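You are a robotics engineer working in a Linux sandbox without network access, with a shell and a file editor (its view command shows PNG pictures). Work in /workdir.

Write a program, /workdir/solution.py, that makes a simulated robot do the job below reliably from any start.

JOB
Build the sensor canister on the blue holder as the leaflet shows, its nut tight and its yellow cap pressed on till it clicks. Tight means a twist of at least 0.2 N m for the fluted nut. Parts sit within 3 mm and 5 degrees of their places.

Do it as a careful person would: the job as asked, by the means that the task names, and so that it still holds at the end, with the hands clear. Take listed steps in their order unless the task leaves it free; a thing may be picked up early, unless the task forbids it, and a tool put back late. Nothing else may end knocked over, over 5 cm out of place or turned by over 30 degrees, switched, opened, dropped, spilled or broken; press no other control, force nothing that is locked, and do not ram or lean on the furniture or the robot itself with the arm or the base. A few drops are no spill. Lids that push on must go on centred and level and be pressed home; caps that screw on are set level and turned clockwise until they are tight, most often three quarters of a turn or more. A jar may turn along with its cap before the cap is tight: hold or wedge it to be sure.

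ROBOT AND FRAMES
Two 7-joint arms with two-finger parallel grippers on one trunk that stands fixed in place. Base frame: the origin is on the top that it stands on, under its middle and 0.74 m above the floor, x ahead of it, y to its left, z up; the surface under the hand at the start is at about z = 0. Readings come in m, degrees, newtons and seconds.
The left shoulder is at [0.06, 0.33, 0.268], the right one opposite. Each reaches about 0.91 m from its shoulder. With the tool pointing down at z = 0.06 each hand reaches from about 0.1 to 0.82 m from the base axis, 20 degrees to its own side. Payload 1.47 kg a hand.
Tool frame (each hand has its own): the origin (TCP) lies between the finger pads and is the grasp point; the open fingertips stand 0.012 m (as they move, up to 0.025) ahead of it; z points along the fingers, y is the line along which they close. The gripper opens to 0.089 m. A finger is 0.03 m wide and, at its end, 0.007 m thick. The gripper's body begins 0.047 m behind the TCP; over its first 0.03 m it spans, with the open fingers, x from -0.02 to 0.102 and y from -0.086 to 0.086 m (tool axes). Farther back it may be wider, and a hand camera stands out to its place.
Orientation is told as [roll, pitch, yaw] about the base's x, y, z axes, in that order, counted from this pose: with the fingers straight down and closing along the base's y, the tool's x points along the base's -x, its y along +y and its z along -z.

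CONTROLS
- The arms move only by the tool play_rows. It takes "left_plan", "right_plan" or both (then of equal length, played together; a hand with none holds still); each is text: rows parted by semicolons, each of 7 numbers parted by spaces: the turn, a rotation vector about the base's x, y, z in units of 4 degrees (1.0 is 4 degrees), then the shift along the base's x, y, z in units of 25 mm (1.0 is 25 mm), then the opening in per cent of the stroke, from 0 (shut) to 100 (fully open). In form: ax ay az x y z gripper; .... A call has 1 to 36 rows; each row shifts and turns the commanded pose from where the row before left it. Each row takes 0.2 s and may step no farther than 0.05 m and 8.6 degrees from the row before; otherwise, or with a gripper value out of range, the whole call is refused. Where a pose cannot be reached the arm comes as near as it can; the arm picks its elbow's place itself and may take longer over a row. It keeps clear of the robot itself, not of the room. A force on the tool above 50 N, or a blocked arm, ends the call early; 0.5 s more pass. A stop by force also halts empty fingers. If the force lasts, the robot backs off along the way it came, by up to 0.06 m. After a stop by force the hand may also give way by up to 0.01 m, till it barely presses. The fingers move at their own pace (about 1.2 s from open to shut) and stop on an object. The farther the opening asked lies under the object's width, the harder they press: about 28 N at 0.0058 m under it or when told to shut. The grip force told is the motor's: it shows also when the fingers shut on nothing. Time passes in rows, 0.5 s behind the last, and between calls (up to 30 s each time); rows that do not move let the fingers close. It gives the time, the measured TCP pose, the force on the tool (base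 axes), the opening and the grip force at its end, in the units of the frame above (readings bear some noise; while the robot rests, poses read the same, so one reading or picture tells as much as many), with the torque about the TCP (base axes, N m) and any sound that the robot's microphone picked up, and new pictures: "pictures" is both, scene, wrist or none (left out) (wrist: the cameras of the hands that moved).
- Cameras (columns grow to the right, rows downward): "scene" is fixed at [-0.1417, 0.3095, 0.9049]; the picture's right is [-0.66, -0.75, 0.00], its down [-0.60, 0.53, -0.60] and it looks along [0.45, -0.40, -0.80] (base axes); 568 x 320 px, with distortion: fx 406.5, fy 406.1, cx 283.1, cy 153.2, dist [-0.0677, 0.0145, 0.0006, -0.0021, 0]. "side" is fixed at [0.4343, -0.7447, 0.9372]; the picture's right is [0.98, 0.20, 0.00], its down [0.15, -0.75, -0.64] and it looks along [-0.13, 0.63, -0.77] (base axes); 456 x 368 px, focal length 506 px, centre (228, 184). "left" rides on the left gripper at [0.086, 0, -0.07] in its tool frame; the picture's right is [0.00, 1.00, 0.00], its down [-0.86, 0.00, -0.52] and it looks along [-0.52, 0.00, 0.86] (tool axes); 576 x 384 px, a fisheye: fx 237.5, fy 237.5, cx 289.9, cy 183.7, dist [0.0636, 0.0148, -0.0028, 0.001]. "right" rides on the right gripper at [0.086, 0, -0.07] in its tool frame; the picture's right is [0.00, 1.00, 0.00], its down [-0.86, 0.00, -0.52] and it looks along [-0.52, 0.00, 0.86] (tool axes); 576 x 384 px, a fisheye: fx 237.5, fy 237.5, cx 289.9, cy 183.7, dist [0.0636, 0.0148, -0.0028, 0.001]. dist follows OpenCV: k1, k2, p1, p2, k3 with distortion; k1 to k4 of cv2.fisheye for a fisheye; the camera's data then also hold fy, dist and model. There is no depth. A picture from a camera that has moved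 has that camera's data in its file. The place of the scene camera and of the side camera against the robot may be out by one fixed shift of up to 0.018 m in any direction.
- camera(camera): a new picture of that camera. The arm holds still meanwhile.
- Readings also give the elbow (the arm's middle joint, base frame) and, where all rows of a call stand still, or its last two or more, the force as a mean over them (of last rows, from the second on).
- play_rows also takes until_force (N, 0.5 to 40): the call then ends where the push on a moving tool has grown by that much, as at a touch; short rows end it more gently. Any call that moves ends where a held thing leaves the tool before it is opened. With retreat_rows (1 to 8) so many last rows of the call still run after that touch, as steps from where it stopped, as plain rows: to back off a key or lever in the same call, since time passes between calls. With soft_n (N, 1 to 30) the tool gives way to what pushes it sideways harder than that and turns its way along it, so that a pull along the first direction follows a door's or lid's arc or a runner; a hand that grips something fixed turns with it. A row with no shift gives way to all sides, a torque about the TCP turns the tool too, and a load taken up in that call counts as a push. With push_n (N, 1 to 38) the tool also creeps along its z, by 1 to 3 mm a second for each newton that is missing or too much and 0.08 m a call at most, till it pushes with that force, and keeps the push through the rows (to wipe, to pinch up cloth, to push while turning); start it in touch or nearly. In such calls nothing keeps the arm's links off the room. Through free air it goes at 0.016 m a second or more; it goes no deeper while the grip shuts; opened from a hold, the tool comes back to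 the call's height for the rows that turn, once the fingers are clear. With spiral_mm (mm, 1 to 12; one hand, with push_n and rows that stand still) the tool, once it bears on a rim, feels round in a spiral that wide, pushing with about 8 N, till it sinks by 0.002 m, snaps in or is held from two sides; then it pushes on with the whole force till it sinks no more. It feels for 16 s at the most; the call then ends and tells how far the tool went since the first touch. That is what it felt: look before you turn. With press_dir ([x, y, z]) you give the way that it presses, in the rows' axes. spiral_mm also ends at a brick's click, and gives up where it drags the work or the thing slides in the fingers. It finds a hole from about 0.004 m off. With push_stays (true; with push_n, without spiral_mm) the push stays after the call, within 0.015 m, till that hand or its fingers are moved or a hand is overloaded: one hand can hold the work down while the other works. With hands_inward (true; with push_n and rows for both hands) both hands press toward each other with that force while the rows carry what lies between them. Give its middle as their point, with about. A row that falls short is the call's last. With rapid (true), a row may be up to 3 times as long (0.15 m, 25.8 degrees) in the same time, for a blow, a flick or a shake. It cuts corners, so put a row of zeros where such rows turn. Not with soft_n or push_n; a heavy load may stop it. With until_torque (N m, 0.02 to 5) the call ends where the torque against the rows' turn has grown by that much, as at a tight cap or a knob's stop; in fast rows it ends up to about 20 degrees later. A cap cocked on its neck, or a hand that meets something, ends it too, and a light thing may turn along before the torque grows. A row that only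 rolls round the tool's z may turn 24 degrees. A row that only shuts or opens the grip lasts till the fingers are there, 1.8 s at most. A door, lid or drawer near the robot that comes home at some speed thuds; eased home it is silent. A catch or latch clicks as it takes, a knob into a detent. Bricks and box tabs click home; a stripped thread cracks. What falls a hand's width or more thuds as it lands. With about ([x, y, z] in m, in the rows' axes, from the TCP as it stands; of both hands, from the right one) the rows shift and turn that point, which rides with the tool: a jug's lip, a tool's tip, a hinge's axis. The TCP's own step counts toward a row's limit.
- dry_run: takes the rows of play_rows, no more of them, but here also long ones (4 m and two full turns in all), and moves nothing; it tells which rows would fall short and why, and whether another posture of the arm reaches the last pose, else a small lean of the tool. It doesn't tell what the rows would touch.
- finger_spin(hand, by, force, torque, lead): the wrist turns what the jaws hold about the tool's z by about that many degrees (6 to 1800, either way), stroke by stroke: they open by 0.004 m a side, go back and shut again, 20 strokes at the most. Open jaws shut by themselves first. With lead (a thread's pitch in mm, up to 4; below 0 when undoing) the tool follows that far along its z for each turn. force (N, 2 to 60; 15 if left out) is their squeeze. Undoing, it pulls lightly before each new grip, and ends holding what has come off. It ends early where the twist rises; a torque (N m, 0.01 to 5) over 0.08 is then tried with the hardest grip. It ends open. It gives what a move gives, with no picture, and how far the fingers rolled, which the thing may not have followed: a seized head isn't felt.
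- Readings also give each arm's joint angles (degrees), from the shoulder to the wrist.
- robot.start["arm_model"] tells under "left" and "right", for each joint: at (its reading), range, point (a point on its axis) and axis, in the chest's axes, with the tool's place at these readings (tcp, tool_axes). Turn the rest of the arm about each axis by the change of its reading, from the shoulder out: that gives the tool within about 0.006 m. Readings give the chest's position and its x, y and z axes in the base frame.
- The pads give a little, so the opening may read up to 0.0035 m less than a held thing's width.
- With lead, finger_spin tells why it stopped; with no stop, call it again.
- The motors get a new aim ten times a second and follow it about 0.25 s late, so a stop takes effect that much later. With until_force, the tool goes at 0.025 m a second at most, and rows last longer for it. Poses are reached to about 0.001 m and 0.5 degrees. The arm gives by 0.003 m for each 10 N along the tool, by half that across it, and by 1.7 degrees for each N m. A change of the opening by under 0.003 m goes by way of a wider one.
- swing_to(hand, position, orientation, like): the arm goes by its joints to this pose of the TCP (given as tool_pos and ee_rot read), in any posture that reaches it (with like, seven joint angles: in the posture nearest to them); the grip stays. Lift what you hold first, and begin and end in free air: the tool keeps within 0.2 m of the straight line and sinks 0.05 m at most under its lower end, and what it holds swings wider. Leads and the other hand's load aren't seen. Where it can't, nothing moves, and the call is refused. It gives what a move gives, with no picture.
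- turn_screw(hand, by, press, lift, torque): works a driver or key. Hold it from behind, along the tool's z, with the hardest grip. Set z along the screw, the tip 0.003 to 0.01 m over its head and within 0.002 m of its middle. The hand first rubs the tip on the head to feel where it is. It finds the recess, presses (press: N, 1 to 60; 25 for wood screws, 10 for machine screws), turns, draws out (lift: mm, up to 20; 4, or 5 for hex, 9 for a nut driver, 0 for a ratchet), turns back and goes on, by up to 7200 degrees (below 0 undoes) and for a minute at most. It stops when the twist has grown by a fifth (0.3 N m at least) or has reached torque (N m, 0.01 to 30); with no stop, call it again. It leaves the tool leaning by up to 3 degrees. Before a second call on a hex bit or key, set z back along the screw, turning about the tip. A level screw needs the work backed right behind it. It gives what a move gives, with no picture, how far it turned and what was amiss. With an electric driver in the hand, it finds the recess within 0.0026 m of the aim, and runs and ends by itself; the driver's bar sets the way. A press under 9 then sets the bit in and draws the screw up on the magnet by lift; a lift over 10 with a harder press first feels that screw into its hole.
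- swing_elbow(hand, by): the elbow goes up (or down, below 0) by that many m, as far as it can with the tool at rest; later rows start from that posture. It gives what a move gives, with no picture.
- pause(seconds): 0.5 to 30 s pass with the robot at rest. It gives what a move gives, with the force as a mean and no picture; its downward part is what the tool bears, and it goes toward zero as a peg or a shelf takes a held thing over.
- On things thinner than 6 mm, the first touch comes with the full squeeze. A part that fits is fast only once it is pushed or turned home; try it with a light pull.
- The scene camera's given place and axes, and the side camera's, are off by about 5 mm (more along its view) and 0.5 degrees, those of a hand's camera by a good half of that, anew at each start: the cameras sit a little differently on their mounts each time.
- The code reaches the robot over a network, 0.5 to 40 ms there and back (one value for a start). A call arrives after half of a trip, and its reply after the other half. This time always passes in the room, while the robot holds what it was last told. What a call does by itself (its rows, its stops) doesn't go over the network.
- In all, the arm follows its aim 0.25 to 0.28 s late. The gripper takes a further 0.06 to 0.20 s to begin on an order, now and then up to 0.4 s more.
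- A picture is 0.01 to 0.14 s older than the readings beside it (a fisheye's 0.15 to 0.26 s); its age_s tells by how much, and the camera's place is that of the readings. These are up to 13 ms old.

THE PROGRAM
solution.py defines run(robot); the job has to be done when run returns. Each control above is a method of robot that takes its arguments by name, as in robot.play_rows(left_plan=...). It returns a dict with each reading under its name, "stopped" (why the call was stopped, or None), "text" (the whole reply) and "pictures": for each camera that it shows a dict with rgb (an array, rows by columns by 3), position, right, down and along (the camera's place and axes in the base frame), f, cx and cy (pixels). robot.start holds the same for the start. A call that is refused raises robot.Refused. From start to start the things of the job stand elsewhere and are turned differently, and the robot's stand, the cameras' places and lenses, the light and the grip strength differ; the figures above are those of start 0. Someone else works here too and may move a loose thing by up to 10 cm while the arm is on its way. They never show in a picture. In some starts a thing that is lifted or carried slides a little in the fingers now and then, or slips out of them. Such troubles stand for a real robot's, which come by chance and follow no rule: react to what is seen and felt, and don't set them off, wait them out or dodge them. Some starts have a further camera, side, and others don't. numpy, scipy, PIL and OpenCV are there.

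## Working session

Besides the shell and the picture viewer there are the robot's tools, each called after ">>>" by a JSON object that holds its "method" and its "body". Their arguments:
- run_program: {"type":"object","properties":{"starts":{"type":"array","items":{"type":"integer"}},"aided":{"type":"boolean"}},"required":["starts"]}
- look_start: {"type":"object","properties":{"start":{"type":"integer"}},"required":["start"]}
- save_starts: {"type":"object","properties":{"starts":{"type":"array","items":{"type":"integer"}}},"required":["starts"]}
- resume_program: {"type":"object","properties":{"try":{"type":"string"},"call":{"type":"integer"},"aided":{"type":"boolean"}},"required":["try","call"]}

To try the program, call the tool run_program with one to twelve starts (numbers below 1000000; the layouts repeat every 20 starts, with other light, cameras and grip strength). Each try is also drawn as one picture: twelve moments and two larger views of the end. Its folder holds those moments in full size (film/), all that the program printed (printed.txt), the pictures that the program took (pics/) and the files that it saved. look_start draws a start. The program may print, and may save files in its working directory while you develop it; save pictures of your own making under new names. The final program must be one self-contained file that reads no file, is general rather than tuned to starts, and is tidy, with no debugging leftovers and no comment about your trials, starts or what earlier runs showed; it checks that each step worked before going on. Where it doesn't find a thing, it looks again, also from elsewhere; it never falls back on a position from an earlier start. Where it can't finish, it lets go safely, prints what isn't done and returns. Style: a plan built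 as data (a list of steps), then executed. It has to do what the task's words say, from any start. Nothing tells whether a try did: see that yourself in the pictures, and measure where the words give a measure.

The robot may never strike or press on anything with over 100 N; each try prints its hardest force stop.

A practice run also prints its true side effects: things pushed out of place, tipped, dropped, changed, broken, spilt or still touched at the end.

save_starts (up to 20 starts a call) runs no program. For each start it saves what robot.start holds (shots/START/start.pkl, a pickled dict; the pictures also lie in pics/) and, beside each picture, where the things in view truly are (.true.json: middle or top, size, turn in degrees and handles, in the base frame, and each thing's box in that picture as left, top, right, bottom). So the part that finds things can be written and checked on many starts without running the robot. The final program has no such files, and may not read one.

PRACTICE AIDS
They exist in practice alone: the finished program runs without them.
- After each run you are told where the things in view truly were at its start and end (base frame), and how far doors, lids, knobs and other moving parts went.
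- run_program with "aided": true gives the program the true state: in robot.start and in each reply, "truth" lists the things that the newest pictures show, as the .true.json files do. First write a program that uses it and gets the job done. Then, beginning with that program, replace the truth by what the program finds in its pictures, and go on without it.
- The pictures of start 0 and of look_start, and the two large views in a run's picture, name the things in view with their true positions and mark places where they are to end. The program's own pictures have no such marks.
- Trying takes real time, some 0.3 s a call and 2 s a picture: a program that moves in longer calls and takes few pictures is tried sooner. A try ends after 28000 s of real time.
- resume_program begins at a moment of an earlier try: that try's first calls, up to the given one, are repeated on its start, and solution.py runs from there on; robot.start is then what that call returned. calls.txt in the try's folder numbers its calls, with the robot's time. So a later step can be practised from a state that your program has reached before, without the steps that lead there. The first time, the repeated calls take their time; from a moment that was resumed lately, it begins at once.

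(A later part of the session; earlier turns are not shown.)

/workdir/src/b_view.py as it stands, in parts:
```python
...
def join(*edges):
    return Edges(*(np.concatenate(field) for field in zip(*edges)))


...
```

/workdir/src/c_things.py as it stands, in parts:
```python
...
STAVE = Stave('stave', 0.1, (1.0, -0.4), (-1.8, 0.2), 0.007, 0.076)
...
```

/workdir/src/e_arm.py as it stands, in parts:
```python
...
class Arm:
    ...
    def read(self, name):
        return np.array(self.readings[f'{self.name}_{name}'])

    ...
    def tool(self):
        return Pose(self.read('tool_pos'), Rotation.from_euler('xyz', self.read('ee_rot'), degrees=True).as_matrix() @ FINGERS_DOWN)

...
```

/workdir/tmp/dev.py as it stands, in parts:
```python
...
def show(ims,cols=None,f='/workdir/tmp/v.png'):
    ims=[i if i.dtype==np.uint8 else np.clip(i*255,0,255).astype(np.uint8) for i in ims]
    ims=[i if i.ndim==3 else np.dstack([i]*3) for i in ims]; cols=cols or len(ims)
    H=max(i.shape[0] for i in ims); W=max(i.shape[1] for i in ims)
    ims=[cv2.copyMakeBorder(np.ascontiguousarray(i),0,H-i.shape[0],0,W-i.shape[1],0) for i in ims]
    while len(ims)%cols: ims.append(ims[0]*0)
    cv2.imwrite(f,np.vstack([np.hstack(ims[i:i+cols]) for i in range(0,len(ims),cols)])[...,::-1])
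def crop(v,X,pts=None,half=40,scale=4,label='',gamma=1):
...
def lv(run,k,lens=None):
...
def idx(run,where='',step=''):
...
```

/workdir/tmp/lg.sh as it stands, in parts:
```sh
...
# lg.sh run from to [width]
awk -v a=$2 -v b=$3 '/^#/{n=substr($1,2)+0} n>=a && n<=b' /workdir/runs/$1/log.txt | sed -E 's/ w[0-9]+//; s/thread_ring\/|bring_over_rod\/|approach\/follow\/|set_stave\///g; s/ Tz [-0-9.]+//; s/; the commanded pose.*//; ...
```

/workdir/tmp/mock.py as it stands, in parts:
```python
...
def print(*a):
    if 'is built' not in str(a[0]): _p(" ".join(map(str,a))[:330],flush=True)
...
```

```bash
cd /workdir && cat runs/022_start18/printed.txt; sed -n '/== thread on the second/,$p' runs/022_start18/log.txt | cut -c1-420 | head -24; cat tmp/dev.py
```

```text
thread on the second ballast disc: the left arm was stopped on its way
thread on the second ballast disc: the left arm was stopped on its way
thread on the second ballast disc: the left arm was stopped on its way
thread on the second ballast disc: the left arm was stopped on its way
thread on the second ballast disc: the left arm was stopped on its way
sim 128 spirals []
Not done: thread on the second ballast disc; thread on the spacer; thread on the battery; thread on the logger board; set stave 1, pads outward; set stave 2, pads outward; set stave 3, pads outward; set stave 4, pads outward; set stave 5, pads outward; set stave 6, pads outward; put the lid on; put the nut on; tighten the nut; put the cap on; press the cap till it clicks; stand clear
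== thread on the second ballast disc cpu 25
   GRASP ballast disc left tilt -32 open 50 at 70.3 -214.8 6.0 lean 0
#50 t112.1 w185 r take/approach/make_way/swing p 479.8 -330.6 299.8 err -0.3 -0.7 -0.2 | 0.0 0.1 0.0 F -0.4 0.2 0.4 Tz -0.02 gap 88.8 J 0 -11 -0 117 0 74 -0
REFUSED take/approach/swing it found no way there; nothing moved
#51 t112.1 w186 l take/approach/swing p 358.2 -136.9 220.4 err 283.0 73.0 0.4 | 37.2 15.6 130.8 F -0.6 0.6 0.2 Tz 0.00 gap 45.3 J 55 16 2 98 -1 66 -122
#52 t119.0 w193 l take/approach/swing p 112.5 -210.4 221.4 err 31.3 0.0 1.4 | -9.1 -13.7 -27.9 F 0.4 0.3 0.2 Tz 0.00 gap 49.9 J 76 5 1 118 33 46 62 left hand out of reach, approached as far as the arm can: row 32 (row 32: the arm would meet the other arm; short by 0.006 m and 6.0 degrees)
!! Trouble('the left arm was stopped on its way')
== thread on the second ballast disc cpu 27
   GRASP ballast disc left tilt -32 open 50 at 70.3 -214.8 6.0 lean 0
REFUSED take/approach/swing it found no way there; nothing moved
#53 t119.0 w197 l take/approach/swing p 112.5 -210.4 221.4 err 37.3 -0.5 1.4 | -11.0 -16.4 -33.4 F 0.4 0.3 0.2 Tz 0.00 gap 49.9 J 76 5 1 118 33 46 62 left hand out of reach, approached as far as the arm can: row 32 (row 32: the arm would meet the other arm; short by 0.006 m and 6.0 degrees)
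#54 t121.3 w198 l take/approach/swing p 111.3 -210.6 220.1 err 36.1 -0.7 0.1 | -10.3 -15.7 -32.0 F -0.9 0.2 0.1 Tz 0.05 gap 49.9 J 76 5 1 118 34 46 64 left hand out of reach, approached as far as the arm can: row 1 (row 1: the arm would meet the other arm; short by 0.004 m and 4.0 degrees)
!! Trouble('the left arm was stopped on its way')
== thread on the second ballast disc cpu 28
   GRASP ballast disc left tilt -32 open 50 at 70.3 -214.8 6.0 lean 0
REFUSED take/approach/swing it found no way there; nothing moved
#55 t121.3 w202 l take/approach/swing p 111.3 -210.6 220.1 err 36.1 -0.7 0.1 | -10.3 -15.7 -32.0 F -0.9 0.2 0.1 Tz 0.05 gap 49.9 J 76 5 1 118 34 46 64 left hand out of reach, approached as far as the arm can: row 1 (row 1: the arm would meet the other arm; short by 0.004 m and 4.0 degrees)
#56 t123.8 w203 l take/approach/swing p 111.4 -210.6 220.2 err 36.2 -0.7 0.2 | -10.3 -15.7 -32.0 F 0.1 0.9 0.4 Tz 0.00 gap 49.9 J 76 5 1 118 34 46 64 left hand out of reach, approached as far as the arm can: row 1 (row 1: the arm would meet the other arm; short by 0.007 m and 6.0 degrees)
!! Trouble('the left arm was stopped on its way')
== thread on the second ballast disc cpu 30
   GRASP ballast disc left tilt -32 open 50 at 70.3 -214.8 6.0 lean 0
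REFUSED take/approach/swing it found no way there; nothing moved
#57 t123.8 w207 l take/approach/swing p 111.4 -210.6 220.2 err 36.2 -0.7 0.2 | -10.3 -15.7 -32.0 F 0.1 0.9 0.4 Tz 0.00 gap 49.9 J 76 5 1 118 34 46 64 left hand out of reach, approached as far as the arm can: row 1 (row 1: the arm would meet the other arm; short by 0.007 m and 6.0 degrees)
#58 t126.0 w208 l take/approach/swing p 111.4 -210.6 220.2 err 36.2 -0.7 0.2 | -10.3 -15.7 -32.0 F -0.2 -0.6 0.8 Tz 0.02 gap 49.9 J 76 5 1 118 34 46 64 left hand out of reach, approached as far as the arm can: row 1 (row 1: the arm would meet the other arm; short by 0.007 m and 6.0 degrees)
import sys,glob,pickle,os,time
for _f in sorted(glob.glob('/workdir/src/*.py')): exec(compile(open(_f).read(),_f,'exec'))
np.set_printoptions(precision=2,suppress=True,linewidth=200)
def tool_of(l,h): return Pose(np.array(l[h+'_tool_pos']),Rotation.from_euler('xyz',l[h+'_ee_rot'],degrees=True).as_matrix()@FINGERS_DOWN)
RUNS={int(d.split('start')[-1]):d for d in sorted(glob.glob('/workdir/runs/01[23]_start*'))}
NAMES='R1 L1 L2 R2 R3 RN0 RN1 RN2 LN0 LN1 LN2'.split()
def load_survey(n,mode='tool'):
    s=pickle.load(open(f'/workdir/shots/{n}/start.pkl','rb'))
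    lens={h:Lens(s['pictures'][h]) for h in ('left','right')}
    V={}
    for k in NAMES:
        p,l=pickle.load(open(f'{RUNS[n]}/{k}.pkl','rb')); h='right' if k[0]=='R' else 'left'
        t=tool_of(l,h)
        if mode=='cam': t=Pose(p['position'],Rotation.from_matrix(np.array([p[k] for k in ('right','down','along')]).T).as_matrix())@CAMERA_MOUNT.inverse()
        V[k]=View(lens[h],p['rgb'],t,l[h+'_finger_gap']); V[k].rgb=p['rgb']
    T,H,a=pickle.load(open(f'{RUNS[n]}/truth.pkl','rb'))
    return V,lens,T,Pose.upright(H[0],H[1],0,np.degrees(a))
def show(ims,cols=None,f='/workdir/tmp/v.png'):
    ims=[i if i.dtype==np.uint8 else np.clip(i*255,0,255).astype(np.uint8) for i in ims]
    ims=[i if i.ndim==3 else np.dstack([i]*3) for i in ims]; cols=cols or len(ims)
    H=max(i.shape[0] for i in ims); W=max(i.shape[1] for i in ims)
    ims=[cv2.copyMakeBorder(np.ascontiguousarray(i),0,H-i.shape[0],0,W-i.shape[1],0) for i in ims]
    while len(ims)%cols: ims.append(ims[0]*0)
    cv2.imwrite(f,np.vstack([np.hstack(ims[i:i+cols]) for i in range(0,len(ims),cols)])[...,::-1])
def crop(v,X,pts=None,half=40,scale=4,label='',gamma=1):
    c=v.project(np.array(X,float)).round().astype(int)
    M=np.array([[scale,0,(half-c[0])*scale],[0,scale,(half-c[1])*scale]],float)
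    im=cv2.warpAffine(v.rgb,M,(int(2*half*scale),int(2*half*scale)),flags=cv2.INTER_CUBIC)
    if gamma!=1: im=(255*(im/255.)**(1/gamma)).astype(np.uint8)
    if pts is not None:
        if isinstance(pts,Edges): pts=pts.points[pts.weights>0]
        for u in (v.project(pts)-c+half)*scale: cv2.circle(im,(int(round(u[0])),int(round(u[1]))),1 if scale>5 else 0,(255,0,255),-1)
    cv2.putText(im,label,(3,12),0,0.4,(255,255,0)); return im
KINDS={'canister foot':FOOT,'ballast disc':DISC,'nylon spacer':SPACER,'ring battery':BATTERY,'logger board':BOARD,'canister lid':LID,'fluted nut':NUT,'marker cap':CAP}
def load_cal(n,f='cal0'):
    V,lens,T,H=load_survey(n); C=pickle.load(open(f'/workdir/tmp/{f}.pkl','rb'))[n]
    for h in lens: lens[h].correct(C[h])
    return V,lens,T,H
def marks(T,H,foot=False):
    return [(holder_edges,H)]+[(KINDS[t['name']].edges,Pose.upright(*t['centre'][:2])) for t in T if t['name'] in KINDS and (foot or 'foot' not in t['name'])]
X4={'left':[3.01,-2.16,1.22,-0.39,0.24,0.06],'right':[-2.38,-1.38,5.94,0.17,0.21,0.07]}
def load_view(f,h,lens=None,err=None):
    p,l=pickle.load(open(f,'rb'))
    if lens is None: lens=Lens(p); lens.correct(X4[h] if err is None else err)
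    v=View(lens,p['rgb'],tool_of(l,h),l[h+'_finger_gap']); v.rgb=p['rgb']; v.l=l; return v
FAR=NAMES[:5]
KN={k.name:k for k in ROUND_KINDS+[STAVE]}
def lv(run,k,lens=None):
    d=pickle.load(open(glob.glob(f'/workdir/runs/{run}/v{k:03d}.pkl')[0],'rb')); rgb=cv2.imdecode(d['rgb'],1)
    if lens is None: lens=Lens(d['lens']); lens.correct(d['error'])
    v=View(lens,rgb,Pose(*d['tool']),d['gap']); v.rgb=rgb; v.d=d; v.T=d['truth']
    v.built=[Part(KN[k],Pose(*p[:2])) for k,p in d['built']]; v.loose=[Part(KN[k],Pose(*p[:2])) for k,p in d['loose']]
    v.holder=d['holder'] and Pose(*d['holder']); v.rack=d['rack'] and Pose(*d['rack'])
    v.kind,v.grip=(KN[d['load'][0]],Pose(*d['load'][1])) if d['load'] else (None,None)
    v.held=v.grip and v.tool@v.grip
    return v
def idx(run,where='',step=''):
    out=[]
    for l in open(f'/workdir/runs/{run}/log.txt'):
        if l.startswith('=='): st=l
        if l.startswith('#'):
            k=int(l.split()[0][1:]); w=l.split()[4]
            if os.path.exists(f'/workdir/runs/{run}/v{k:03d}.pkl') and w.endswith(where) and step in st and k not in out: out.append(k)
    return out
```

```bash
cd /workdir && cat > tmp/t1.py <<'E'
exec(open('/workdir/tmp/dev.py').read())
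V=[lv('022_start13',k) for k in (32,40,42,44,54,56)]
for v in V:
    print([ (t['centre'],t['tilt'],t['yaw']) for t in v.T if 'foot' in t['name']])
show([v.rgb for v in V],3)
E
python tmp/t1.py; grep -h "heard" runs/022_start13/log.txt | head; sed -n '/^#28/,/^#31/p' runs/022_start13/log.txt | cut -c150-500; cat runs/022_start13/calls.txt | sed -n 26,32p | cut -c1-300
```

```text
[([0.183, -0.25, 0.021], 103, -4.0)]
[([0.183, -0.25, 0.021], 103, -4.0)]
[([0.183, -0.25, 0.021], 103, -4.0)]
[([0.183, -0.25, 0.021], 103, -4.0)]
[([0.183, -0.25, 0.021], 103, -4.0)]
[([0.183, -0.25, 0.021], 103, -4.0)]
-80
02 gap 18.1 J 61 1 4 117 0 62 -115
 62 -115

26 69.5 s play_rows
27 70.8 s play_rows
28 72.4 s play_rows
29 73.8 s swing_to
30 75.0 s play_rows
31 75.8 s play_rows
32 76.5 s play_rows
```

View /workdir/tmp/v.png

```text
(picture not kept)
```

```bash
cd /workdir && cat src/b_view.py
```

```text
# ---------------------------------------------------------------- pictures

CAMERA_MOUNT = Pose(vec(0.086, 0, -0.07), turn([0, -31.2, 0]) @ about_z(90))


class Lens:
    """A hand camera: its fisheye model and its mount, which calibration corrects."""

    def __init__(self, picture):
        self.focal = vec(picture['f'], picture['fy'])
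        self.centre = vec(picture['cx'], picture['cy'])
        self.dist = np.asarray(picture['dist'], float)
        self.correct(np.zeros(6))

    def correct(self, error):
        self.error = np.array(error)
        self.mount = CAMERA_MOUNT @ Pose(self.error[:3] * MM, turn(self.error[3:]))

    def project(self, points):
        radial = np.hypot(points[..., 0], points[..., 1]) + 1e-9
        angle = np.minimum(np.arctan2(radial, points[..., 2]), 1.5)
        a2, k = angle * angle, self.dist
        scale = angle * (1 + a2 * (k[0] + a2 * (k[1] + a2 * (k[2] + a2 * k[3])))) / radial
        return points[..., :2] * scale[..., None] * self.focal + self.centre


def sample(image, uv, interpolation=cv2.INTER_LINEAR):
    """Values of the image at pixel places of any shape; zero outside it."""
    flat = uv.reshape(-1, 2).astype(np.float32)
    padded = np.pad(flat, ((0, 256 - len(flat) % 256), (0, 0))).reshape(-1, 256, 2)
    values = cv2.remap(image, padded, None, interpolation)
    return values.reshape(-1, *image.shape[2:])[:len(flat)].reshape(uv.shape[:-1] + image.shape[2:])


class View:
    """One hand picture, scaled so that the table is white."""

    def __init__(self, lens, rgb, tool, gap):
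        self.lens, self.tool, self.gap = lens, tool, gap
        self.image = cv2.GaussianBlur(rgb.astype(np.float32) + 12, (0, 0), 0.6)
        self.open = np.zeros(rgb.shape[:2], np.uint8)
        cv2.circle(self.open, tuple(int(c) for c in lens.centre), rgb.shape[1] // 2 - 8, 1, -1)
        self.open[:2] = self.open[-2:] = 0
        self.field = self.open.copy()
        for corners in box_corners(hand_boxes(gap))[:11]:
            self.hide(tool.world(corners), 7)
        table = grid(np.arange(0.1, 0.55, 0.01), np.arange(-0.55, 0.35, 0.01), [0.0]).reshape(-1, 3)
        table = sample(self.image, self.project(table[self.shows(table)]))
        self.image /= np.median(table if len(table) > 100 else self.image[self.open > 0], 0)

    @property
    def camera(self):
        return self.tool @ self.lens.mount

    def project(self, points):
        return self.lens.project(self.camera.local(points))

    def unmasked(self):
        """The same view with the hand not masked."""
        twin = copy(self)
        twin.open = self.field.copy()
        return twin

    def without(self, blocks):
        """The same view with these convex blocks masked."""
        twin = copy(self)
        twin.open = self.open.copy()
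        for points in blocks:
            twin.hide(points, 2)
        return twin

    def hide(self, points, margin=3):
        """Masks what the convex hull of these points covers."""
        hull = cv2.convexHull(self.project(points).reshape(-1, 2).round().astype(np.int32))
        cv2.fillConvexPoly(self.open, hull, 0)
        cv2.polylines(self.open, [hull], True, 0, 2 * margin)

    def shows(self, points):
        return sample(self.open, self.project(points), cv2.INTER_NEAREST) > 0

    def colours(self, points):
        """Logarithms of red, green and blue."""
        return np.log(sample(self.image, self.project(points)) + 1e-3)

    def edges_in_picture(self, points, tangents):
        """Pixel places of edge points, and normals that point to the right of the edges' run."""
        uv = self.project(points)
        run = unit(self.project(points + 1e-4 * tangents) - uv)
        return uv, np.stack([-run[..., 1], run[..., 0]], -1)

    def contrast(self, uv, normals):
        """The colour step across edges, and the brightness there."""
        a, b = sample(self.image, uv + 0.75 * normals), sample(self.image, uv - 0.75 * normals)
        return np.sqrt(((a - b) ** 2).mean(-1)), (a + b).mean(-1) / 2 + 0.02


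# ---------------------------------------------------------------- fitting edge models

Edges = namedtuple('Edges', 'points tangents weights')


def join(*edges):
    return Edges(*(np.concatenate(field) for field in zip(*edges)))


def line(a, b, count, weight=1.0):
    a, b = np.asarray(a, float), np.asarray(b, float)
    return Edges(np.linspace(a, b, count), np.tile(unit(b - a), (count, 1)), np.full(count, weight))


def circle(radius, z, count=36, weight=1.0):
    a = np.arange(count) * 2 * np.pi / count
    c, s, zero = np.cos(a), np.sin(a), np.zeros(count)
    return Edges(np.c_[radius * c, radius * s, zero + z], np.c_[-s, c, zero], zero + weight)


def moved(edges, pose):
    return Edges(pose.world(edges.points), edges.tangents @ pose.R.T, edges.weights)


def edge_support(view, edges, shifts=np.zeros((1, 3)), faint=0.05):
    """For each shift of the model: the weight of edges that the picture bears out, and of those in view."""
    uv, normals = view.edges_in_picture(edges.points + shifts[:, None], edges.tangents)
    across, level = view.contrast(uv, normals)
    along, _ = view.contrast(uv, normals[..., ::-1] * (1, -1))
    weights = edges.weights * sample(view.open, uv, cv2.INTER_NEAREST)
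    borne = (across ** 2 - along ** 2) / (across ** 2 + along ** 2 + (faint * level) ** 2)
    return (borne * weights).sum(1), weights.sum(1)


def match(views, model, pose, shifts=np.zeros((1, 3))):
    """Share (up to 1) of the model's edges found at the pose, for each shift of it."""
    borne, seen = sum(np.array(edge_support(v, model(pose, v.camera.p), shifts)) for v in views)
    return borne / (seen + 5)


def best_shift(views, model, pose, reach, step, heights=(0.0,)):
    steps = np.arange(-reach, reach + step / 2, step)
    shifts = grid(steps, steps, heights).reshape(-1, 3)
    scores = match(views, model, pose, shifts)
    return pose.shifted(shifts[scores.argmax()]), scores.max()


def nearest_edges(view, edges, reach):
    """The strongest colour step within reach (pixels) of each edge point: place, normal, weight."""
    uv, normals = view.edges_in_picture(edges.points, edges.tangents)
    offsets = np.arange(-reach - 0.5, reach + 0.51, 0.5)
    strength, level = view.contrast(uv[:, None] + offsets[:, None] * normals[:, None], normals[:, None])
    peak = (strength[:, 1:-1] >= strength[:, :-2]) & (strength[:, 1:-1] >= strength[:, 2:])
    rating = peak * np.sqrt(strength[:, 1:-1]) * np.exp(-0.5 * (offsets[1:-1] / reach) ** 2)
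    rows, best = np.arange(len(uv)), rating.argmax(1) + 1
    before, top, after = (strength[rows, best + k] for k in (-1, 0, 1))
    offset = offsets[best] + 0.25 * np.clip((before - after) / (before - 2 * top + after - 1e-9), -2, 2)
    weights = edges.weights * (rating.max(1) > 0) * top ** 2 / (top ** 2 + (0.06 * level[rows, best]) ** 2)
    return uv + offset[:, None] * normals, normals, weights * sample(view.open, uv, cv2.INTER_NEAREST)


def fit_edges(views, model, pose_of, spread, reaches=(2.5, 1.5)):
    """Adjusts the parameters of pose_of, from zero, until the model's edges lie on those of the pictures."""
    x = np.zeros(len(spread))
    for reach in reaches:
        pose = pose_of(x)
        shapes = [model(pose, v.camera.p) for v in views]
        found = [nearest_edges(v, e, reach) for v, e in zip(views, shapes)]
        points = [pose.local(e.points) for e in shapes]

        def misses(y):
            at = pose_of(y)
            return np.concatenate([((v.project(at.world(p)) - uv) * normals).sum(1) * weights
                                   for v, p, (uv, normals, weights) in zip(views, points, found)]
                                  + [0.3 * y / spread])

        x = least_squares(misses, x, loss='cauchy', f_scale=0.4, x_scale=spread, max_nfev=15).x
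    return x


def best_pose(views, model, pose, yaws, reach, step):
    """Shifts and turns the pose over the table to where the model fits best."""
    pose, _ = max((best_shift(views, model, pose.turned(UP * yaw, pose.p), reach, step) for yaw in yaws),
                  key=lambda trial: trial[1])

    def pose_of(x):
        return pose.turned(UP * x[2], pose.p).shifted(vec(x[0], x[1], 0) * MM)
    return pose_of(fit_edges(views, model, pose_of, vec(5, 5, 5)))


def fit_freely(views, model, pose, pivot):
    """Refines all six freedoms of the pose."""
    def pose_of(x):
        return pose.turned(x[3:], pivot).shifted(x[:3] * MM)
    return pose_of(fit_edges(views, model, pose_of, vec(5, 5, 5, 10, 10, 10), (4, 2.5, 1.5)))
```

```bash
cd /workdir && for r in runs/017* runs/018* runs/019* runs/022*; do grep -H -B3 -E "^!! Slip|_call/release" $r/log.txt | grep -E "#|!!" | grep -vE "^--" | tail -40 | awk -v r=$r '{print}' | grep -E "left the tool|release|Slip" | sed -E 's/ err.*gap/ gap/; s/J [-0-9 ]+//; s/log.txt.//' | cut -c1-200; done; grep -n "Not done\|: the" runs/022*/printed.txt | cut -c1-160 | grep -v "start1[38]"
```

```text
runs/019_start2/!! Slip('the ballast disc slipped out of the fingers')
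runs/019_start26/!! Slip('the stave slipped out of the fingers')
runs/019_start5/!! Slip('the foot slipped out of the fingers')
runs/022_start13/#29 t75.0 w138 l set_foot/carry/approach/swing/_call/release/set_fingers p 257.3 -100.5 220.3 gap 18.1 
runs/022_start27/#206 t430.1 w1008 r carry/approach/move/_call/release/set_fingers p 467.3 -479.7 218.6 gap 38.1 
runs/022_start27/!! Slip('the lid slipped out of the fingers')
runs/022_start5/#29 t76.4 w139 r set_foot/carry/approach/move/_call/release/set_fingers p 113.4 -201.4 221.4 gap 17.9 
runs/022_start5/!! Slip('the foot slipped out of the fingers')
runs/022_start5/#121 t301.4 w714 r approach/move/_call/release/set_fingers p 676.2 -319.9 249.9 gap 16.8 
runs/022_start5/!! Slip('the stave slipped out of the fingers')
runs/022_start1/printed.txt:1:thread on the logger board: the logger board is no longer where it was
runs/022_start2/printed.txt:1:thread on the battery: the battery is no longer where it was
runs/022_start27/printed.txt:1:put the lid on: the lid slipped out of the fingers
runs/022_start5/printed.txt:1:set the foot into the holder: the foot slipped out of the fingers
runs/022_start5/printed.txt:2:set stave 1, pads outward: the stave slipped out of the fingers
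```

```bash
cd /workdir && grep -n -A60 "Slip('the stave" runs/022_start5/log.txt | sed -E 's/ err.* F / F /; s/J [-0-9 ]+//; s/ Tz [-0-9.]+//' | cut -c1-230 | head -64
```

```text
163:!! Slip('the stave slipped out of the fingers')
164-== set stave 1, pads outward cpu 118
165-   GRASP stave right tilt -30 open 36 at 641.2 -285.0 54.0 lean 0
166-#123 t302.8 w718 r take/approach p 676.2 -319.9 249.9 F -0.3 -0.4 0.7 gap 36.2 
167-#124 t303.8 w720 r take/approach/swing p 638.4 -281.8 219.9 F -0.2 0.3 0.0 gap 36.2 
168-#125 t304.5 w723 r take p 638.7 -281.8 220.0 F -1.3 -1.0 0.7 gap 36.2 
169-#126 t305.7 w726 r take/move p 637.0 -281.3 151.9 F -1.0 1.0 -0.3 gap 36.2 
170-#127 t306.4 w730 r take p 636.9 -281.2 152.1 F -0.7 -0.8 -0.5 gap 36.2 
171-#128 t309.2 w736 r take/feel p 638.8 -282.0 119.1 F 0.0 -0.2 -0.6 gap 36.2 
172-#129 t310.8 w739 r take/set_fingers p 638.8 -282.0 119.0 F -0.5 -0.2 -0.2 gap 7.3 
173-#130 t312.8 w745 r approach/move p 638.1 -282.0 252.6 F -0.5 0.7 0.3 gap 6.9 
174-#131 t314.4 w750 r approach/swing p 404.8 -226.2 290.3 F 0.2 -0.1 -0.1 gap 6.9 
175-#132 t315.2 w756 r  p 405.3 -226.1 290.4 F -0.4 -0.2 -0.1 gap 6.9 
176-   held force stave truth-belief (tool axes) 0.7 0.6 0.1 tilt 1 yaw -45.0 -135.2
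177-   stave fit -0.84 0.00 0.01
178-#133 t316.3 w759 r move p 404.1 -225.3 243.7 F -0.9 -0.4 -0.5 gap 6.9 
179-#134 t320.8 w770 r feel p 410.1 -222.2 160.4 F 0.0 0.1 -0.7 gap 7.0 
180-#135 t325.1 w790 r insert/lower/feel p 409.9 -221.1 133.2 F 0.4 0.5 1.9 gap 6.8 stopped in row 18 (right hand): the force on the tool changed by as much as was asked; the commanded pose now lies on the row's line, as far along
181-#136 t326.1 w796 r release/set_fingers p 409.5 -221.3 132.8 F -0.1 -0.9 0.4 gap 12.1 
182-#137 t327.4 w802 r confirm/move p 407.8 -220.8 219.0 F -0.5 -0.3 0.7 gap 12.1 
183-#138 t328.2 w805 r confirm p 408.0 -220.8 218.8 F 0.4 0.8 -1.4 gap 12.1 
184-    presence confirm/seen_in 0.72
185-== set stave 2, pads outward cpu 119
186-   GRASP stave right tilt -30 open 36 at 637.6 -366.3 54.0 lean 0
187-#139 t329.6 w809 r take/approach p 407.9 -220.9 219.6 F -0.4 -0.7 -0.1 gap 35.8 
188-#140 t331.9 w812 r take/approach/swing p 634.4 -363.1 219.8 F 0.1 -0.4 0.9 gap 35.8 
189-#141 t333.4 w817 r take p 634.4 -363.1 219.8 F 0.1 -0.1 -0.2 gap 35.8 
190-#142 t334.6 w819 r take/move p 636.3 -363.3 154.0 F 0.0 -0.2 -0.4 gap 35.8 
191-#143 t335.3 w823 r take p 635.6 -363.5 153.6 F -0.3 0.0 0.3 gap 35.8 
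192-#144 t338.1 w828 r take/feel p 634.0 -364.2 119.7 F 0.1 -0.2 -0.4 gap 35.8 
193-#145 t339.5 w832 r take/set_fingers p 634.0 -364.2 119.5 F -0.1 0.0 0.0 gap 7.2 
194-#146 t341.4 w837 r approach/move p 635.6 -361.3 250.6 F -1.2 -0.2 -1.2 gap 6.9 
195-#147 t343.5 w842 r approach/swing p 401.1 -195.5 290.4 F -1.2 -0.7 0.7 gap 6.9 
196-#148 t344.3 w844 r  p 401.5 -195.6 290.2 F 0.3 0.0 -0.6 gap 6.9 
197-   held force stave truth-belief (tool axes) -0.3 0.8 -0.2 tilt 1 yaw -105.0 165.1
198-   stave fit -1.05 0.00 0.01
199-#149 t345.3 w846 r move p 402.1 -196.4 243.6 F 0.5 -0.1 -0.3 gap 6.9 
200-#150 t349.9 w850 r feel p 405.0 -197.1 161.8 F 0.1 -0.5 0.0 gap 6.9 
201-#151 t353.9 w857 r insert/lower/feel p 406.0 -197.0 135.1 F -0.7 0.9 1.2 gap 6.9 stopped in row 18 (right hand): the force on the tool changed by as much as was asked; the commanded pose now lies on the row's line, as far alon
202-#152 t355.3 w860 r release/set_fingers p 406.0 -196.7 135.6 F 0.3 0.7 2.5 gap 11.8 
203-#153 t356.6 w863 r confirm/move p 406.6 -194.6 220.5 F -0.8 -1.1 -0.9 gap 11.9 
204-#154 t357.4 w865 r confirm p 406.7 -194.7 220.1 F -0.5 0.0 0.6 gap 11.9 
205-    presence confirm/seen_in 0.77
206-== set stave 3, pads outward cpu 120
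207-   GRASP stave right tilt -30 open 36 at 602.3 -246.1 54.0 lean 0
208-#155 t358.7 w867 r take/approach p 406.7 -194.7 220.0 F 0.5 -0.5 0.0 gap 36.1 
209-#156 t360.7 w868 r take/approach/swing p 599.3 -243.0 220.3 F -0.3 -0.4 0.1 gap 36.1 
210-#157 t361.5 w870 r take p 599.0 -243.2 220.1 F 0.1 -0.1 0.4 gap 36.1 
211-#158 t362.7 w871 r take/move p 598.3 -244.2 153.4 F 0.7 -0.1 0.5 gap 36.1 
212-#159 t363.4 w874 r take p 598.1 -244.4 153.3 F 0.6 0.2 -0.1 gap 36.1 
213-#160 t366.2 w876 r take/feel p 599.0 -243.5 119.1 F 0.1 0.0 -0.4 gap 36.1 
214-#161 t367.6 w877 r take/set_fingers p 599.0 -243.6 119.1 F 0.2 0.1 0.5 gap 6.8 
215-#162 t369.2 w882 r approach/move p 598.8 -241.9 219.1 F -0.7 0.7 -0.7 gap 6.8 
216-#163 t371.9 w889 r approach/swing p 425.8 -176.9 242.8 F -0.1 -0.2 -0.3 gap 6.8 
217-#164 t372.7 w892 r  p 425.8 -177.0 243.0 F 0.0 -0.1 -0.5 gap 6.8 
218-   held force stave truth-belief (tool axes) -0.2 0.9 0.0 tilt 1 yaw -165.0 104.9
219-   stave fit -1.00 -0.00 0.02
220-#165 t373.5 w893 r move p 425.9 -178.2 244.0 F -0.4 0.2 -0.3 gap 6.8 
221-#166 t378.1 w905 r feel p 426.9 -183.0 160.5 F 0.7 -0.1 0.5 gap 6.8 
222-#167 t380.8 w913 r insert/lower/feel p 427.0 -182.1 146.6 F -0.2 -0.5 -0.4 gap 6.8 stopped in row 11 (right hand): the force on the tool changed by as much as was asked; the commanded pose now lies on the row's line, as far al
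223-#168 t399.7 w1008 r insert/feel_round p 427.0 -176.2 132.7 F -3.1 -3.4 5.1 gap 7.0 the right tool went since the first touch: [-0.0004, 0.0055, -0.0024]
```

```bash
cd /workdir && cat > tmp/t2.py <<'E'
exec(open('/workdir/tmp/dev.py').read())
import re
for run in ('022_start0','022_start1','022_start2','022_start5','022_start26','022_start27'):
    L=open(f'runs/{run}/log.txt').read().split('\n')
    for i,l in enumerate(L):
        if 'stave fit' in l:
            k=int([m for m in L[:i] if m.startswith('#')][-1].split()[0][1:])
            v=lv(run,k); fit=float(l.split()[2])
            foot=v.built[0].pose
            out=v.held.R[:,0]; tan=v.held.R[:,1]
            side=np.sign(v.tool.R[:,1]@out)
            rest=[]
            for m in L[i+1:]:
                if 'confirm' in m or m.startswith('=='): break
                if 'lower' in m or 'feel_round' in m or 'release' in m:
                    w=m.split(); j=w.index('p'); p=np.array(w[j+1:j+4],float); e=np.array(w[j+5:j+8],float); j=w.index('F'); F=np.array(w[j+1:j+4],float)
                    tag=w[4].split('/')[-1][:6]
                    if not rest: goal=p-e
                    d=p-goal
                    rest.append(f'{tag} z{p[2]:.0f} r{d@out-d[2]*out[2]:.1f} t{d[:2]@tan[:2]:.1f} F{F@out:.0f},{F@tan:.0f}')
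            T=[t for t in v.T if 'foot' in t['name']]
            print(run[9:],k,v.d['hand'][0],'side',int(side),'fit',fit,'|',' | '.join(rest))
    T=[t for t in v.T if 'foot' in t['name']]; print('   foot',foot.p*1000,round(foot.yaw%60,1),T and (T[0]['centre'],(T[0]['yaw']+30)%60))
E
python tmp/t2.py
```

```text
0 107 l side -1 fit -0.3 | feel z148 r-0.1 t-0.2 F0,0 | feel_r z133 r-0.5 t-1.0 F0,0 | feel z133 r-1.0 t-1.2 F0,-0 | set_fi z133 r-0.9 t-1.2 F-0,-1
0 125 l side -1 fit -0.55 | feel z133 r-0.2 t-0.4 F-1,1 | set_fi z133 r-0.1 t-0.4 F0,-0
0 142 r side -1 fit -0.57 | feel z133 r-0.1 t-0.5 F-0,0 | set_fi z133 r-0.1 t-0.5 F1,-1
0 158 r side -1 fit -0.58 | feel z134 r0.3 t-0.4 F1,0 | set_fi z134 r-0.3 t-0.4 F2,-0
0 174 r side 1 fit -0.23 | feel z134 r0.2 t0.2 F0,-0 | set_fi z135 r0.3 t0.4 F-0,-0
0 190 r side 1 fit -0.18 | feel z133 r0.3 t0.4 F0,-0 | set_fi z134 r0.5 t0.6 F-0,-0
   foot [356.99 -49.95   6.  ] 59.8 ([0.357, -0.05, 0.085], 0.0)
1 122 l side -1 fit -0.74 | feel z133 r-0.7 t-0.4 F0,1 | set_fi z134 r0.5 t-0.5 F-0,1
1 139 l side -1 fit -0.49 | feel z147 r0.2 t0.0 F0,-0 | feel_r z134 r-3.9 t-4.8 F1,-1 | feel z134 r-4.0 t-4.6 F1,-0 | set_fi z134 r-4.3 t-4.7 F2,0
1 157 l side -1 fit -0.56 | feel z148 r0.1 t-0.1 F1,1 | feel_r z134 r-0.4 t-0.6 F0,0 | feel z134 r-0.3 t-0.8 F0,0 | set_fi z134 r-0.3 t-0.9 F0,-1
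1 175 l side -1 fit -0.32 | feel z134 r0.7 t-0.4 F0,1 | set_fi z135 r0.7 t-0.5 F-1,-1
1 191 l side -1 fit -1.0 | feel z135 r0.6 t0.4 F-0,1 | set_fi z135 r0.8 t0.1 F0,-0
1 207 r side -1 fit -0.78 | feel z148 r-0.1 t-0.5 F0,1 | feel_r z134 r-3.9 t-2.0 F3,-2 | feel z134 r-4.0 t-2.3 F3,-1 | set_fi z134 r-5.9 t-1.5 F3,-0
   foot [357.14  -0.09   6.  ] 59.3 ([0.357, 0.0, 0.085], 59.0)
2 120 l side -1 fit -0.56 | feel z148 r0.6 t0.7 F-0,-1 | feel_r z133 r-2.4 t-5.1 F2,0 | feel z133 r-3.6 t-6.0 F-0,1 | set_fi z133 r-3.4 t-6.0 F1,-1
2 138 r side -1 fit -0.42 | feel z147 r-0.6 t-0.4 F-0,-0 | feel_r z133 r-3.7 t-0.0 F2,-1 | feel z133 r-3.6 t-0.1 F2,-0 | set_fi z133 r-4.2 t0.2 F1,-1
2 156 r side -1 fit -0.29 | feel z133 r-0.6 t0.0 F0,-0 | set_fi z133 r-0.4 t-0.0 F1,1
2 172 r side -1 fit -0.85 | feel z147 r0.2 t0.1 F-0,-1 | feel_r z133 r-0.7 t-1.2 F-1,-1 | feel z133 r-0.3 t-1.4 F-0,-0 | set_fi z133 r-0.3 t-1.4 F-0,1
2 190 r side 1 fit -0.63 | feel z134 r0.4 t0.2 F-1,-0 | set_fi z134 r-0.5 t0.8 F1,0
2 206 r side 1 fit -0.62 | feel z147 r-0.1 t0.5 F-0,0 | feel_r z133 r0.2 t0.3 F-0,0 | feel z133 r0.2 t0.5 F0,-0 | set_fi z134 r0.3 t0.7 F1,1
   foot [306.67 -99.96   6.  ] 1.2 ([0.307, -0.1, 0.085], 1.0)
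5 132 r side -1 fit -0.84 | feel z133 r-1.3 t-0.3 F-1,-0 | set_fi z133 r-0.8 t-0.4 F1,1
5 148 r side -1 fit -1.05 | feel z135 r0.0 t0.2 F1,-1 | set_fi z136 r0.1 t-0.1 F-0,-1
5 164 r side -1 fit -1.0 | feel z147 r0.0 t0.1 F-0,0 | feel_r z133 r5.7 t-1.4 F-2,4 | feel z133 r5.2 t-1.5 F-1,1 | set_fi z133 r5.9 t-2.3 F0,1
5 182 r side -1 fit -0.82 | feel z134 r0.1 t-0.3 F-1,0 | set_fi z135 r-0.5 t0.1 F-0,1
5 198 r side 1 fit -0.59 | feel z149 r-0.1 t0.4 F0,1 | feel_r z134 r-3.7 t2.4 F0,-0 | feel z134 r-3.7 t2.5 F0,-1 | set_fi z134 r-2.3 t2.4 F1,0
5 236 l side 1 fit -1.08 | feel z148 r-0.2 t-0.1 F-0,1 | feel_r z134 r-1.1 t3.2 F-0,-2 | feel z134 r-0.3 t2.8 F-1,-1 | set_fi z135 r-0.7 t3.1 F-0,1
   foot [ 429.56 -207.19    6.  ] 45.0 ([0.429, -0.207, 0.085], 45.0)
26 108 l side -1 fit -0.44 | feel z147 r0.0 t0.0 F-0,-0 | feel_r z133 r0.3 t-0.4 F0,-0 | feel z133 r-0.0 t-0.4 F0,1 | set_fi z133 r0.1 t-0.6 F1,-1
26 126 l side -1 fit -0.03 | feel z148 r-0.6 t0.6 F-0,1 | feel_r z134 r2.5 t-4.1 F-0,3 | feel z134 r2.3 t-5.0 F-0,2 | set_fi z133 r2.1 t-6.8 F0,0
26 144 l side -1 fit -0.53 | feel z148 r0.3 t0.1 F0,-0 | feel_r z134 r-2.0 t-0.2 F1,0 | feel z134 r-2.0 t-0.5 F-0,-1 | set_fi z134 r-1.9 t-0.6 F1,-1
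26 162 l side -1 fit -0.92 | feel z146 r0.2 t0.1 F-0,-1 | feel_r z133 r-4.3 t-2.7 F3,-2 | feel z133 r-4.2 t-3.0 F3,-0 | set_fi z133 r-3.6 t-3.1 F1,-0
26 180 l side -1 fit -1.18 | feel z147 r0.4 t-0.3 F1,0 | feel_r z133 r4.0 t-4.1 F-1,4 | feel z133 r3.6 t-4.3 F-1,3 | set_fi z133 r4.0 t-6.7 F1,0
26 199 r side -1 fit 0.14 | feel z148 r0.3 t-0.7 F-1,-0 | feel_r z134 r-2.9 t-5.3 F3,1 | feel z134 r-3.0 t-5.2 F2,2 | set_fi z135 r-4.6 t-5.9 F2,1
   foot [356.93  -0.67   6.  ] 0.3 ([0.357, -0.001, 0.085], 0.0)
27 108 r side -1 fit -0.26 | feel z148 r-0.2 t1.0 F1,-1 | feel_r z133 r0.1 t0.4 F-1,1 | feel z133 r-0.1 t0.4 F0,-0 | set_fi z133 r-0.1 t0.4 F0,-0
27 126 r side -1 fit -0.4 | feel z147 r-0.5 t-0.3 F-0,0 | feel_r z133 r-4.2 t-2.3 F2,-3 | feel z133 r-4.2 t-1.0 F3,-3 | set_fi z133 r-5.7 t0.3 F1,-0
27 144 r side -1 fit -0.87 | feel z133 r-0.1 t-0.5 F1,0 | set_fi z134 r-0.1 t-0.7 F1,-0
27 160 r side -1 fit -0.46 | feel z134 r0.6 t-0.2 F0,0 | set_fi z134 r0.5 t0.7 F1,-1
27 176 r side -1 fit -0.68 | feel z133 r0.4 t0.0 F-0,-0 | set_fi z134 r0.7 t-0.2 F0,1
27 192 r side 1 fit -0.65 | feel z133 r-0.2 t0.5 F-0,1 | set_fi z133 r-0.1 t0.5 F1,-0
   foot [ 429.02 -207.42    6.  ] 43.2 ([0.429, -0.207, 0.085], 44.0)
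```

```bash
cd /workdir && sed -n '/== set stave 6/,/== put the lid/p' runs/022_start5/log.txt | grep -v "looks_at" | sed -E 's/ err.* F / F /; s/J [-0-9 ]+//; s/ Tz [-0-9.]+//' | cut -c1-230; cat > tmp/t1.py <<'E'
exec(open('/workdir/tmp/dev.py').read())
r='022_start5'
ks=[k for k in idx(r,'','stave 6')]
print(ks)
V=[lv(r,k) for k in ks]
ims=[]
for k,v in zip(ks,V):
    st=[p for p in v.loose if p.kind is STAVE]
    T=[t for t in v.T if 'stave' in t['name'] and np.hypot(t['centre'][0]-.429,t['centre'][1]+.207)>0.04]
    print(k,v.d['where'],[(t['centre'],t['tilt'],t['yaw']) for t in T])
    if T: ims.append(crop(v,T[0]['centre'],None,60,2.5,str(k)))
show(ims,5)
E
python tmp/t1.py
```

```text
== set stave 6, pads outward cpu 122
   cands [(0.79, '630 -317 19', 90), (0.79, '631 -317 21', 90), (0.79, '631 -317 21', 90), (0.79, '631 -317 21', 90)]
   FOUND stave 630.5 -317.0 19.1 lean 89.8 x 0.01 0.02 -1.00 z 0.93 -0.37 0.00 [('force stave', [0.631, -0.317, 0.02], 90, -112.0)]
   GRASP stave right tilt 0 open 29 at 630.5 -317.0 19.1 lean 90
#213 t488.9 w1257 r take/approach p 699.5 -288.0 240.2 F -0.4 0.4 -0.1 gap 28.8 
#214 t491.4 w1258 r take/approach/swing p 668.7 -332.2 220.2 F 0.2 -0.8 -0.5 gap 28.8 
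#215 t492.1 w1262 r take p 668.6 -332.2 219.9 F 0.6 0.0 -0.4 gap 28.8 
    presence take/sight 0.96
#216 t494.2 w1265 r take/move p 671.0 -331.4 68.2 F -0.6 0.6 0.8 gap 28.8 
#217 t495.0 w1267 r take p 671.2 -331.8 68.6 F -0.1 -0.1 0.5 gap 28.8 
    presence take/sight 0.96
#218 t497.4 w1272 r take/feel p 667.9 -332.3 42.7 F 1.2 -0.9 0.2 gap 28.8 
#219 t498.6 w1275 r take/set_fingers p 667.9 -332.3 42.6 F 0.2 0.0 0.1 gap 21.0 
#220 t502.9 w1286 r put_down/carry/approach/move p 667.8 -333.9 219.8 F -0.5 0.3 0.1 gap 21.0 
#221 t507.1 w1291 r put_down/carry/approach/swing p 240.9 -96.7 250.7 F -0.6 0.2 -0.4 gap 21.0 
#222 t508.9 w1294 r put_down/carry/move p 240.3 -97.1 106.0 F 0.4 -0.4 -0.7 gap 21.0 
#223 t511.8 w1299 r put_down/lower/feel p 240.8 -96.0 90.4 F 0.4 0.8 1.3 gap 21.0 stopped in row 10 (right hand): the force on the tool changed by as much as was asked; the commanded pose now lies on the row's line, as far along a
#224 t512.9 w1301 r put_down/release/set_fingers p 240.7 -96.0 90.4 F -1.0 0.2 0.5 gap 35.4 
#225 t514.7 w1303 r put_down/move p 241.8 -98.0 219.9 F 0.9 0.0 -0.3 gap 35.4 
   GRASP stave left tilt -30 open 36 at 240.0 -120.0 50.0 lean 0
#226 t516.3 w1306 l take/approach p 320.7 260.2 299.8 F -0.2 0.5 -1.2 gap 35.9 
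#227 t520.7 w1312 r take/approach/make_way/swing p 354.0 -500.3 299.6 F -0.7 0.1 0.3 gap 35.4 
#228 t523.3 w1316 l take/approach/swing p 244.2 -119.3 220.3 F 0.8 0.1 -0.1 gap 35.9 
#229 t524.8 w1320 l take p 244.1 -120.2 220.2 F 0.6 0.0 0.3 gap 35.9 
    presence take/sight 0.99
#230 t526.1 w1323 l take/move p 242.4 -120.0 148.3 F 0.3 -0.6 0.5 gap 35.9 
#231 t526.9 w1325 l take p 242.9 -120.1 148.9 F 0.7 0.0 0.1 gap 35.9 
    presence take/sight 1.0
#232 t529.8 w1329 l take/feel p 244.8 -119.6 114.9 F 0.1 -0.6 0.2 gap 35.9 
#233 t531.1 w1331 l take/set_fingers p 244.8 -119.8 116.1 F -0.2 0.3 0.0 gap 6.5 
#234 t532.9 w1334 l approach/move p 245.3 -119.7 220.2 F -0.1 -0.1 -0.7 gap 7.2 
#235 t534.8 w1343 l approach/swing p 459.7 -210.8 290.4 F 0.7 -0.2 0.0 gap 6.7 
#236 t535.5 w1347 l  p 459.4 -210.7 290.0 F 0.7 -0.1 -0.1 gap 6.7 
   held force stave truth-belief (tool axes) -0.5 -0.2 0.2 tilt 179 yaw -105.0 -14.7
   stave fit -1.08 0.00 0.01
#237 t536.5 w1349 l move p 459.6 -212.8 242.2 F -0.7 0.1 0.5 gap 6.7 
#238 t541.1 w1359 l feel p 454.3 -211.0 161.4 F 0.0 -0.9 0.2 gap 6.7 
#239 t543.9 w1366 l insert/lower/feel p 454.5 -209.6 147.7 F 0.1 0.9 -0.4 gap 7.2 stopped in row 11 (left hand): the force on the tool changed by as much as was asked; the commanded pose now lies on the row's line, as far along as
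#240 t562.6 w1447 l insert/feel_round p 454.5 -206.2 134.3 F -0.6 -1.6 3.8 gap 6.8 the left tool went since the first touch: [-0.0003, 0.0033, 0.0001]
#241 t563.8 w1450 l insert/lower/feel p 455.1 -206.8 134.2 F -0.7 -0.4 7.6 gap 6.8 
#242 t565.6 w1454 l release/set_fingers p 454.8 -206.4 134.7 F -0.2 0.8 1.4 gap 10.7 
#243 t567.1 w1456 l confirm/move p 455.6 -203.8 220.0 F 0.0 0.3 -0.4 gap 10.7 
#244 t567.8 w1458 l confirm p 455.6 -203.9 219.8 F -0.1 -0.2 -0.1 gap 10.7 
    presence confirm/seen_in 0.84
== put the lid on cpu 131
[208, 210, 212, 215, 217, 229, 231, 236, 244]
208 loose_parts/search/looks_at [([0.631, -0.317, 0.02], 90, -112.0)]
210 loose_parts/search/looks_at [([0.631, -0.317, 0.02], 90, -112.0)]
212 loose_parts/search/looks_at [([0.631, -0.317, 0.02], 90, -112.0)]
215 take [([0.631, -0.317, 0.02], 90, -112.0)]
217 take [([0.631, -0.317, 0.02], 90, -112.0)]
229 take [([0.24, -0.119, 0.05], 180, -176.0)]
231 take [([0.24, -0.119, 0.05], 180, -176.0)]
236  []
244 confirm []
```

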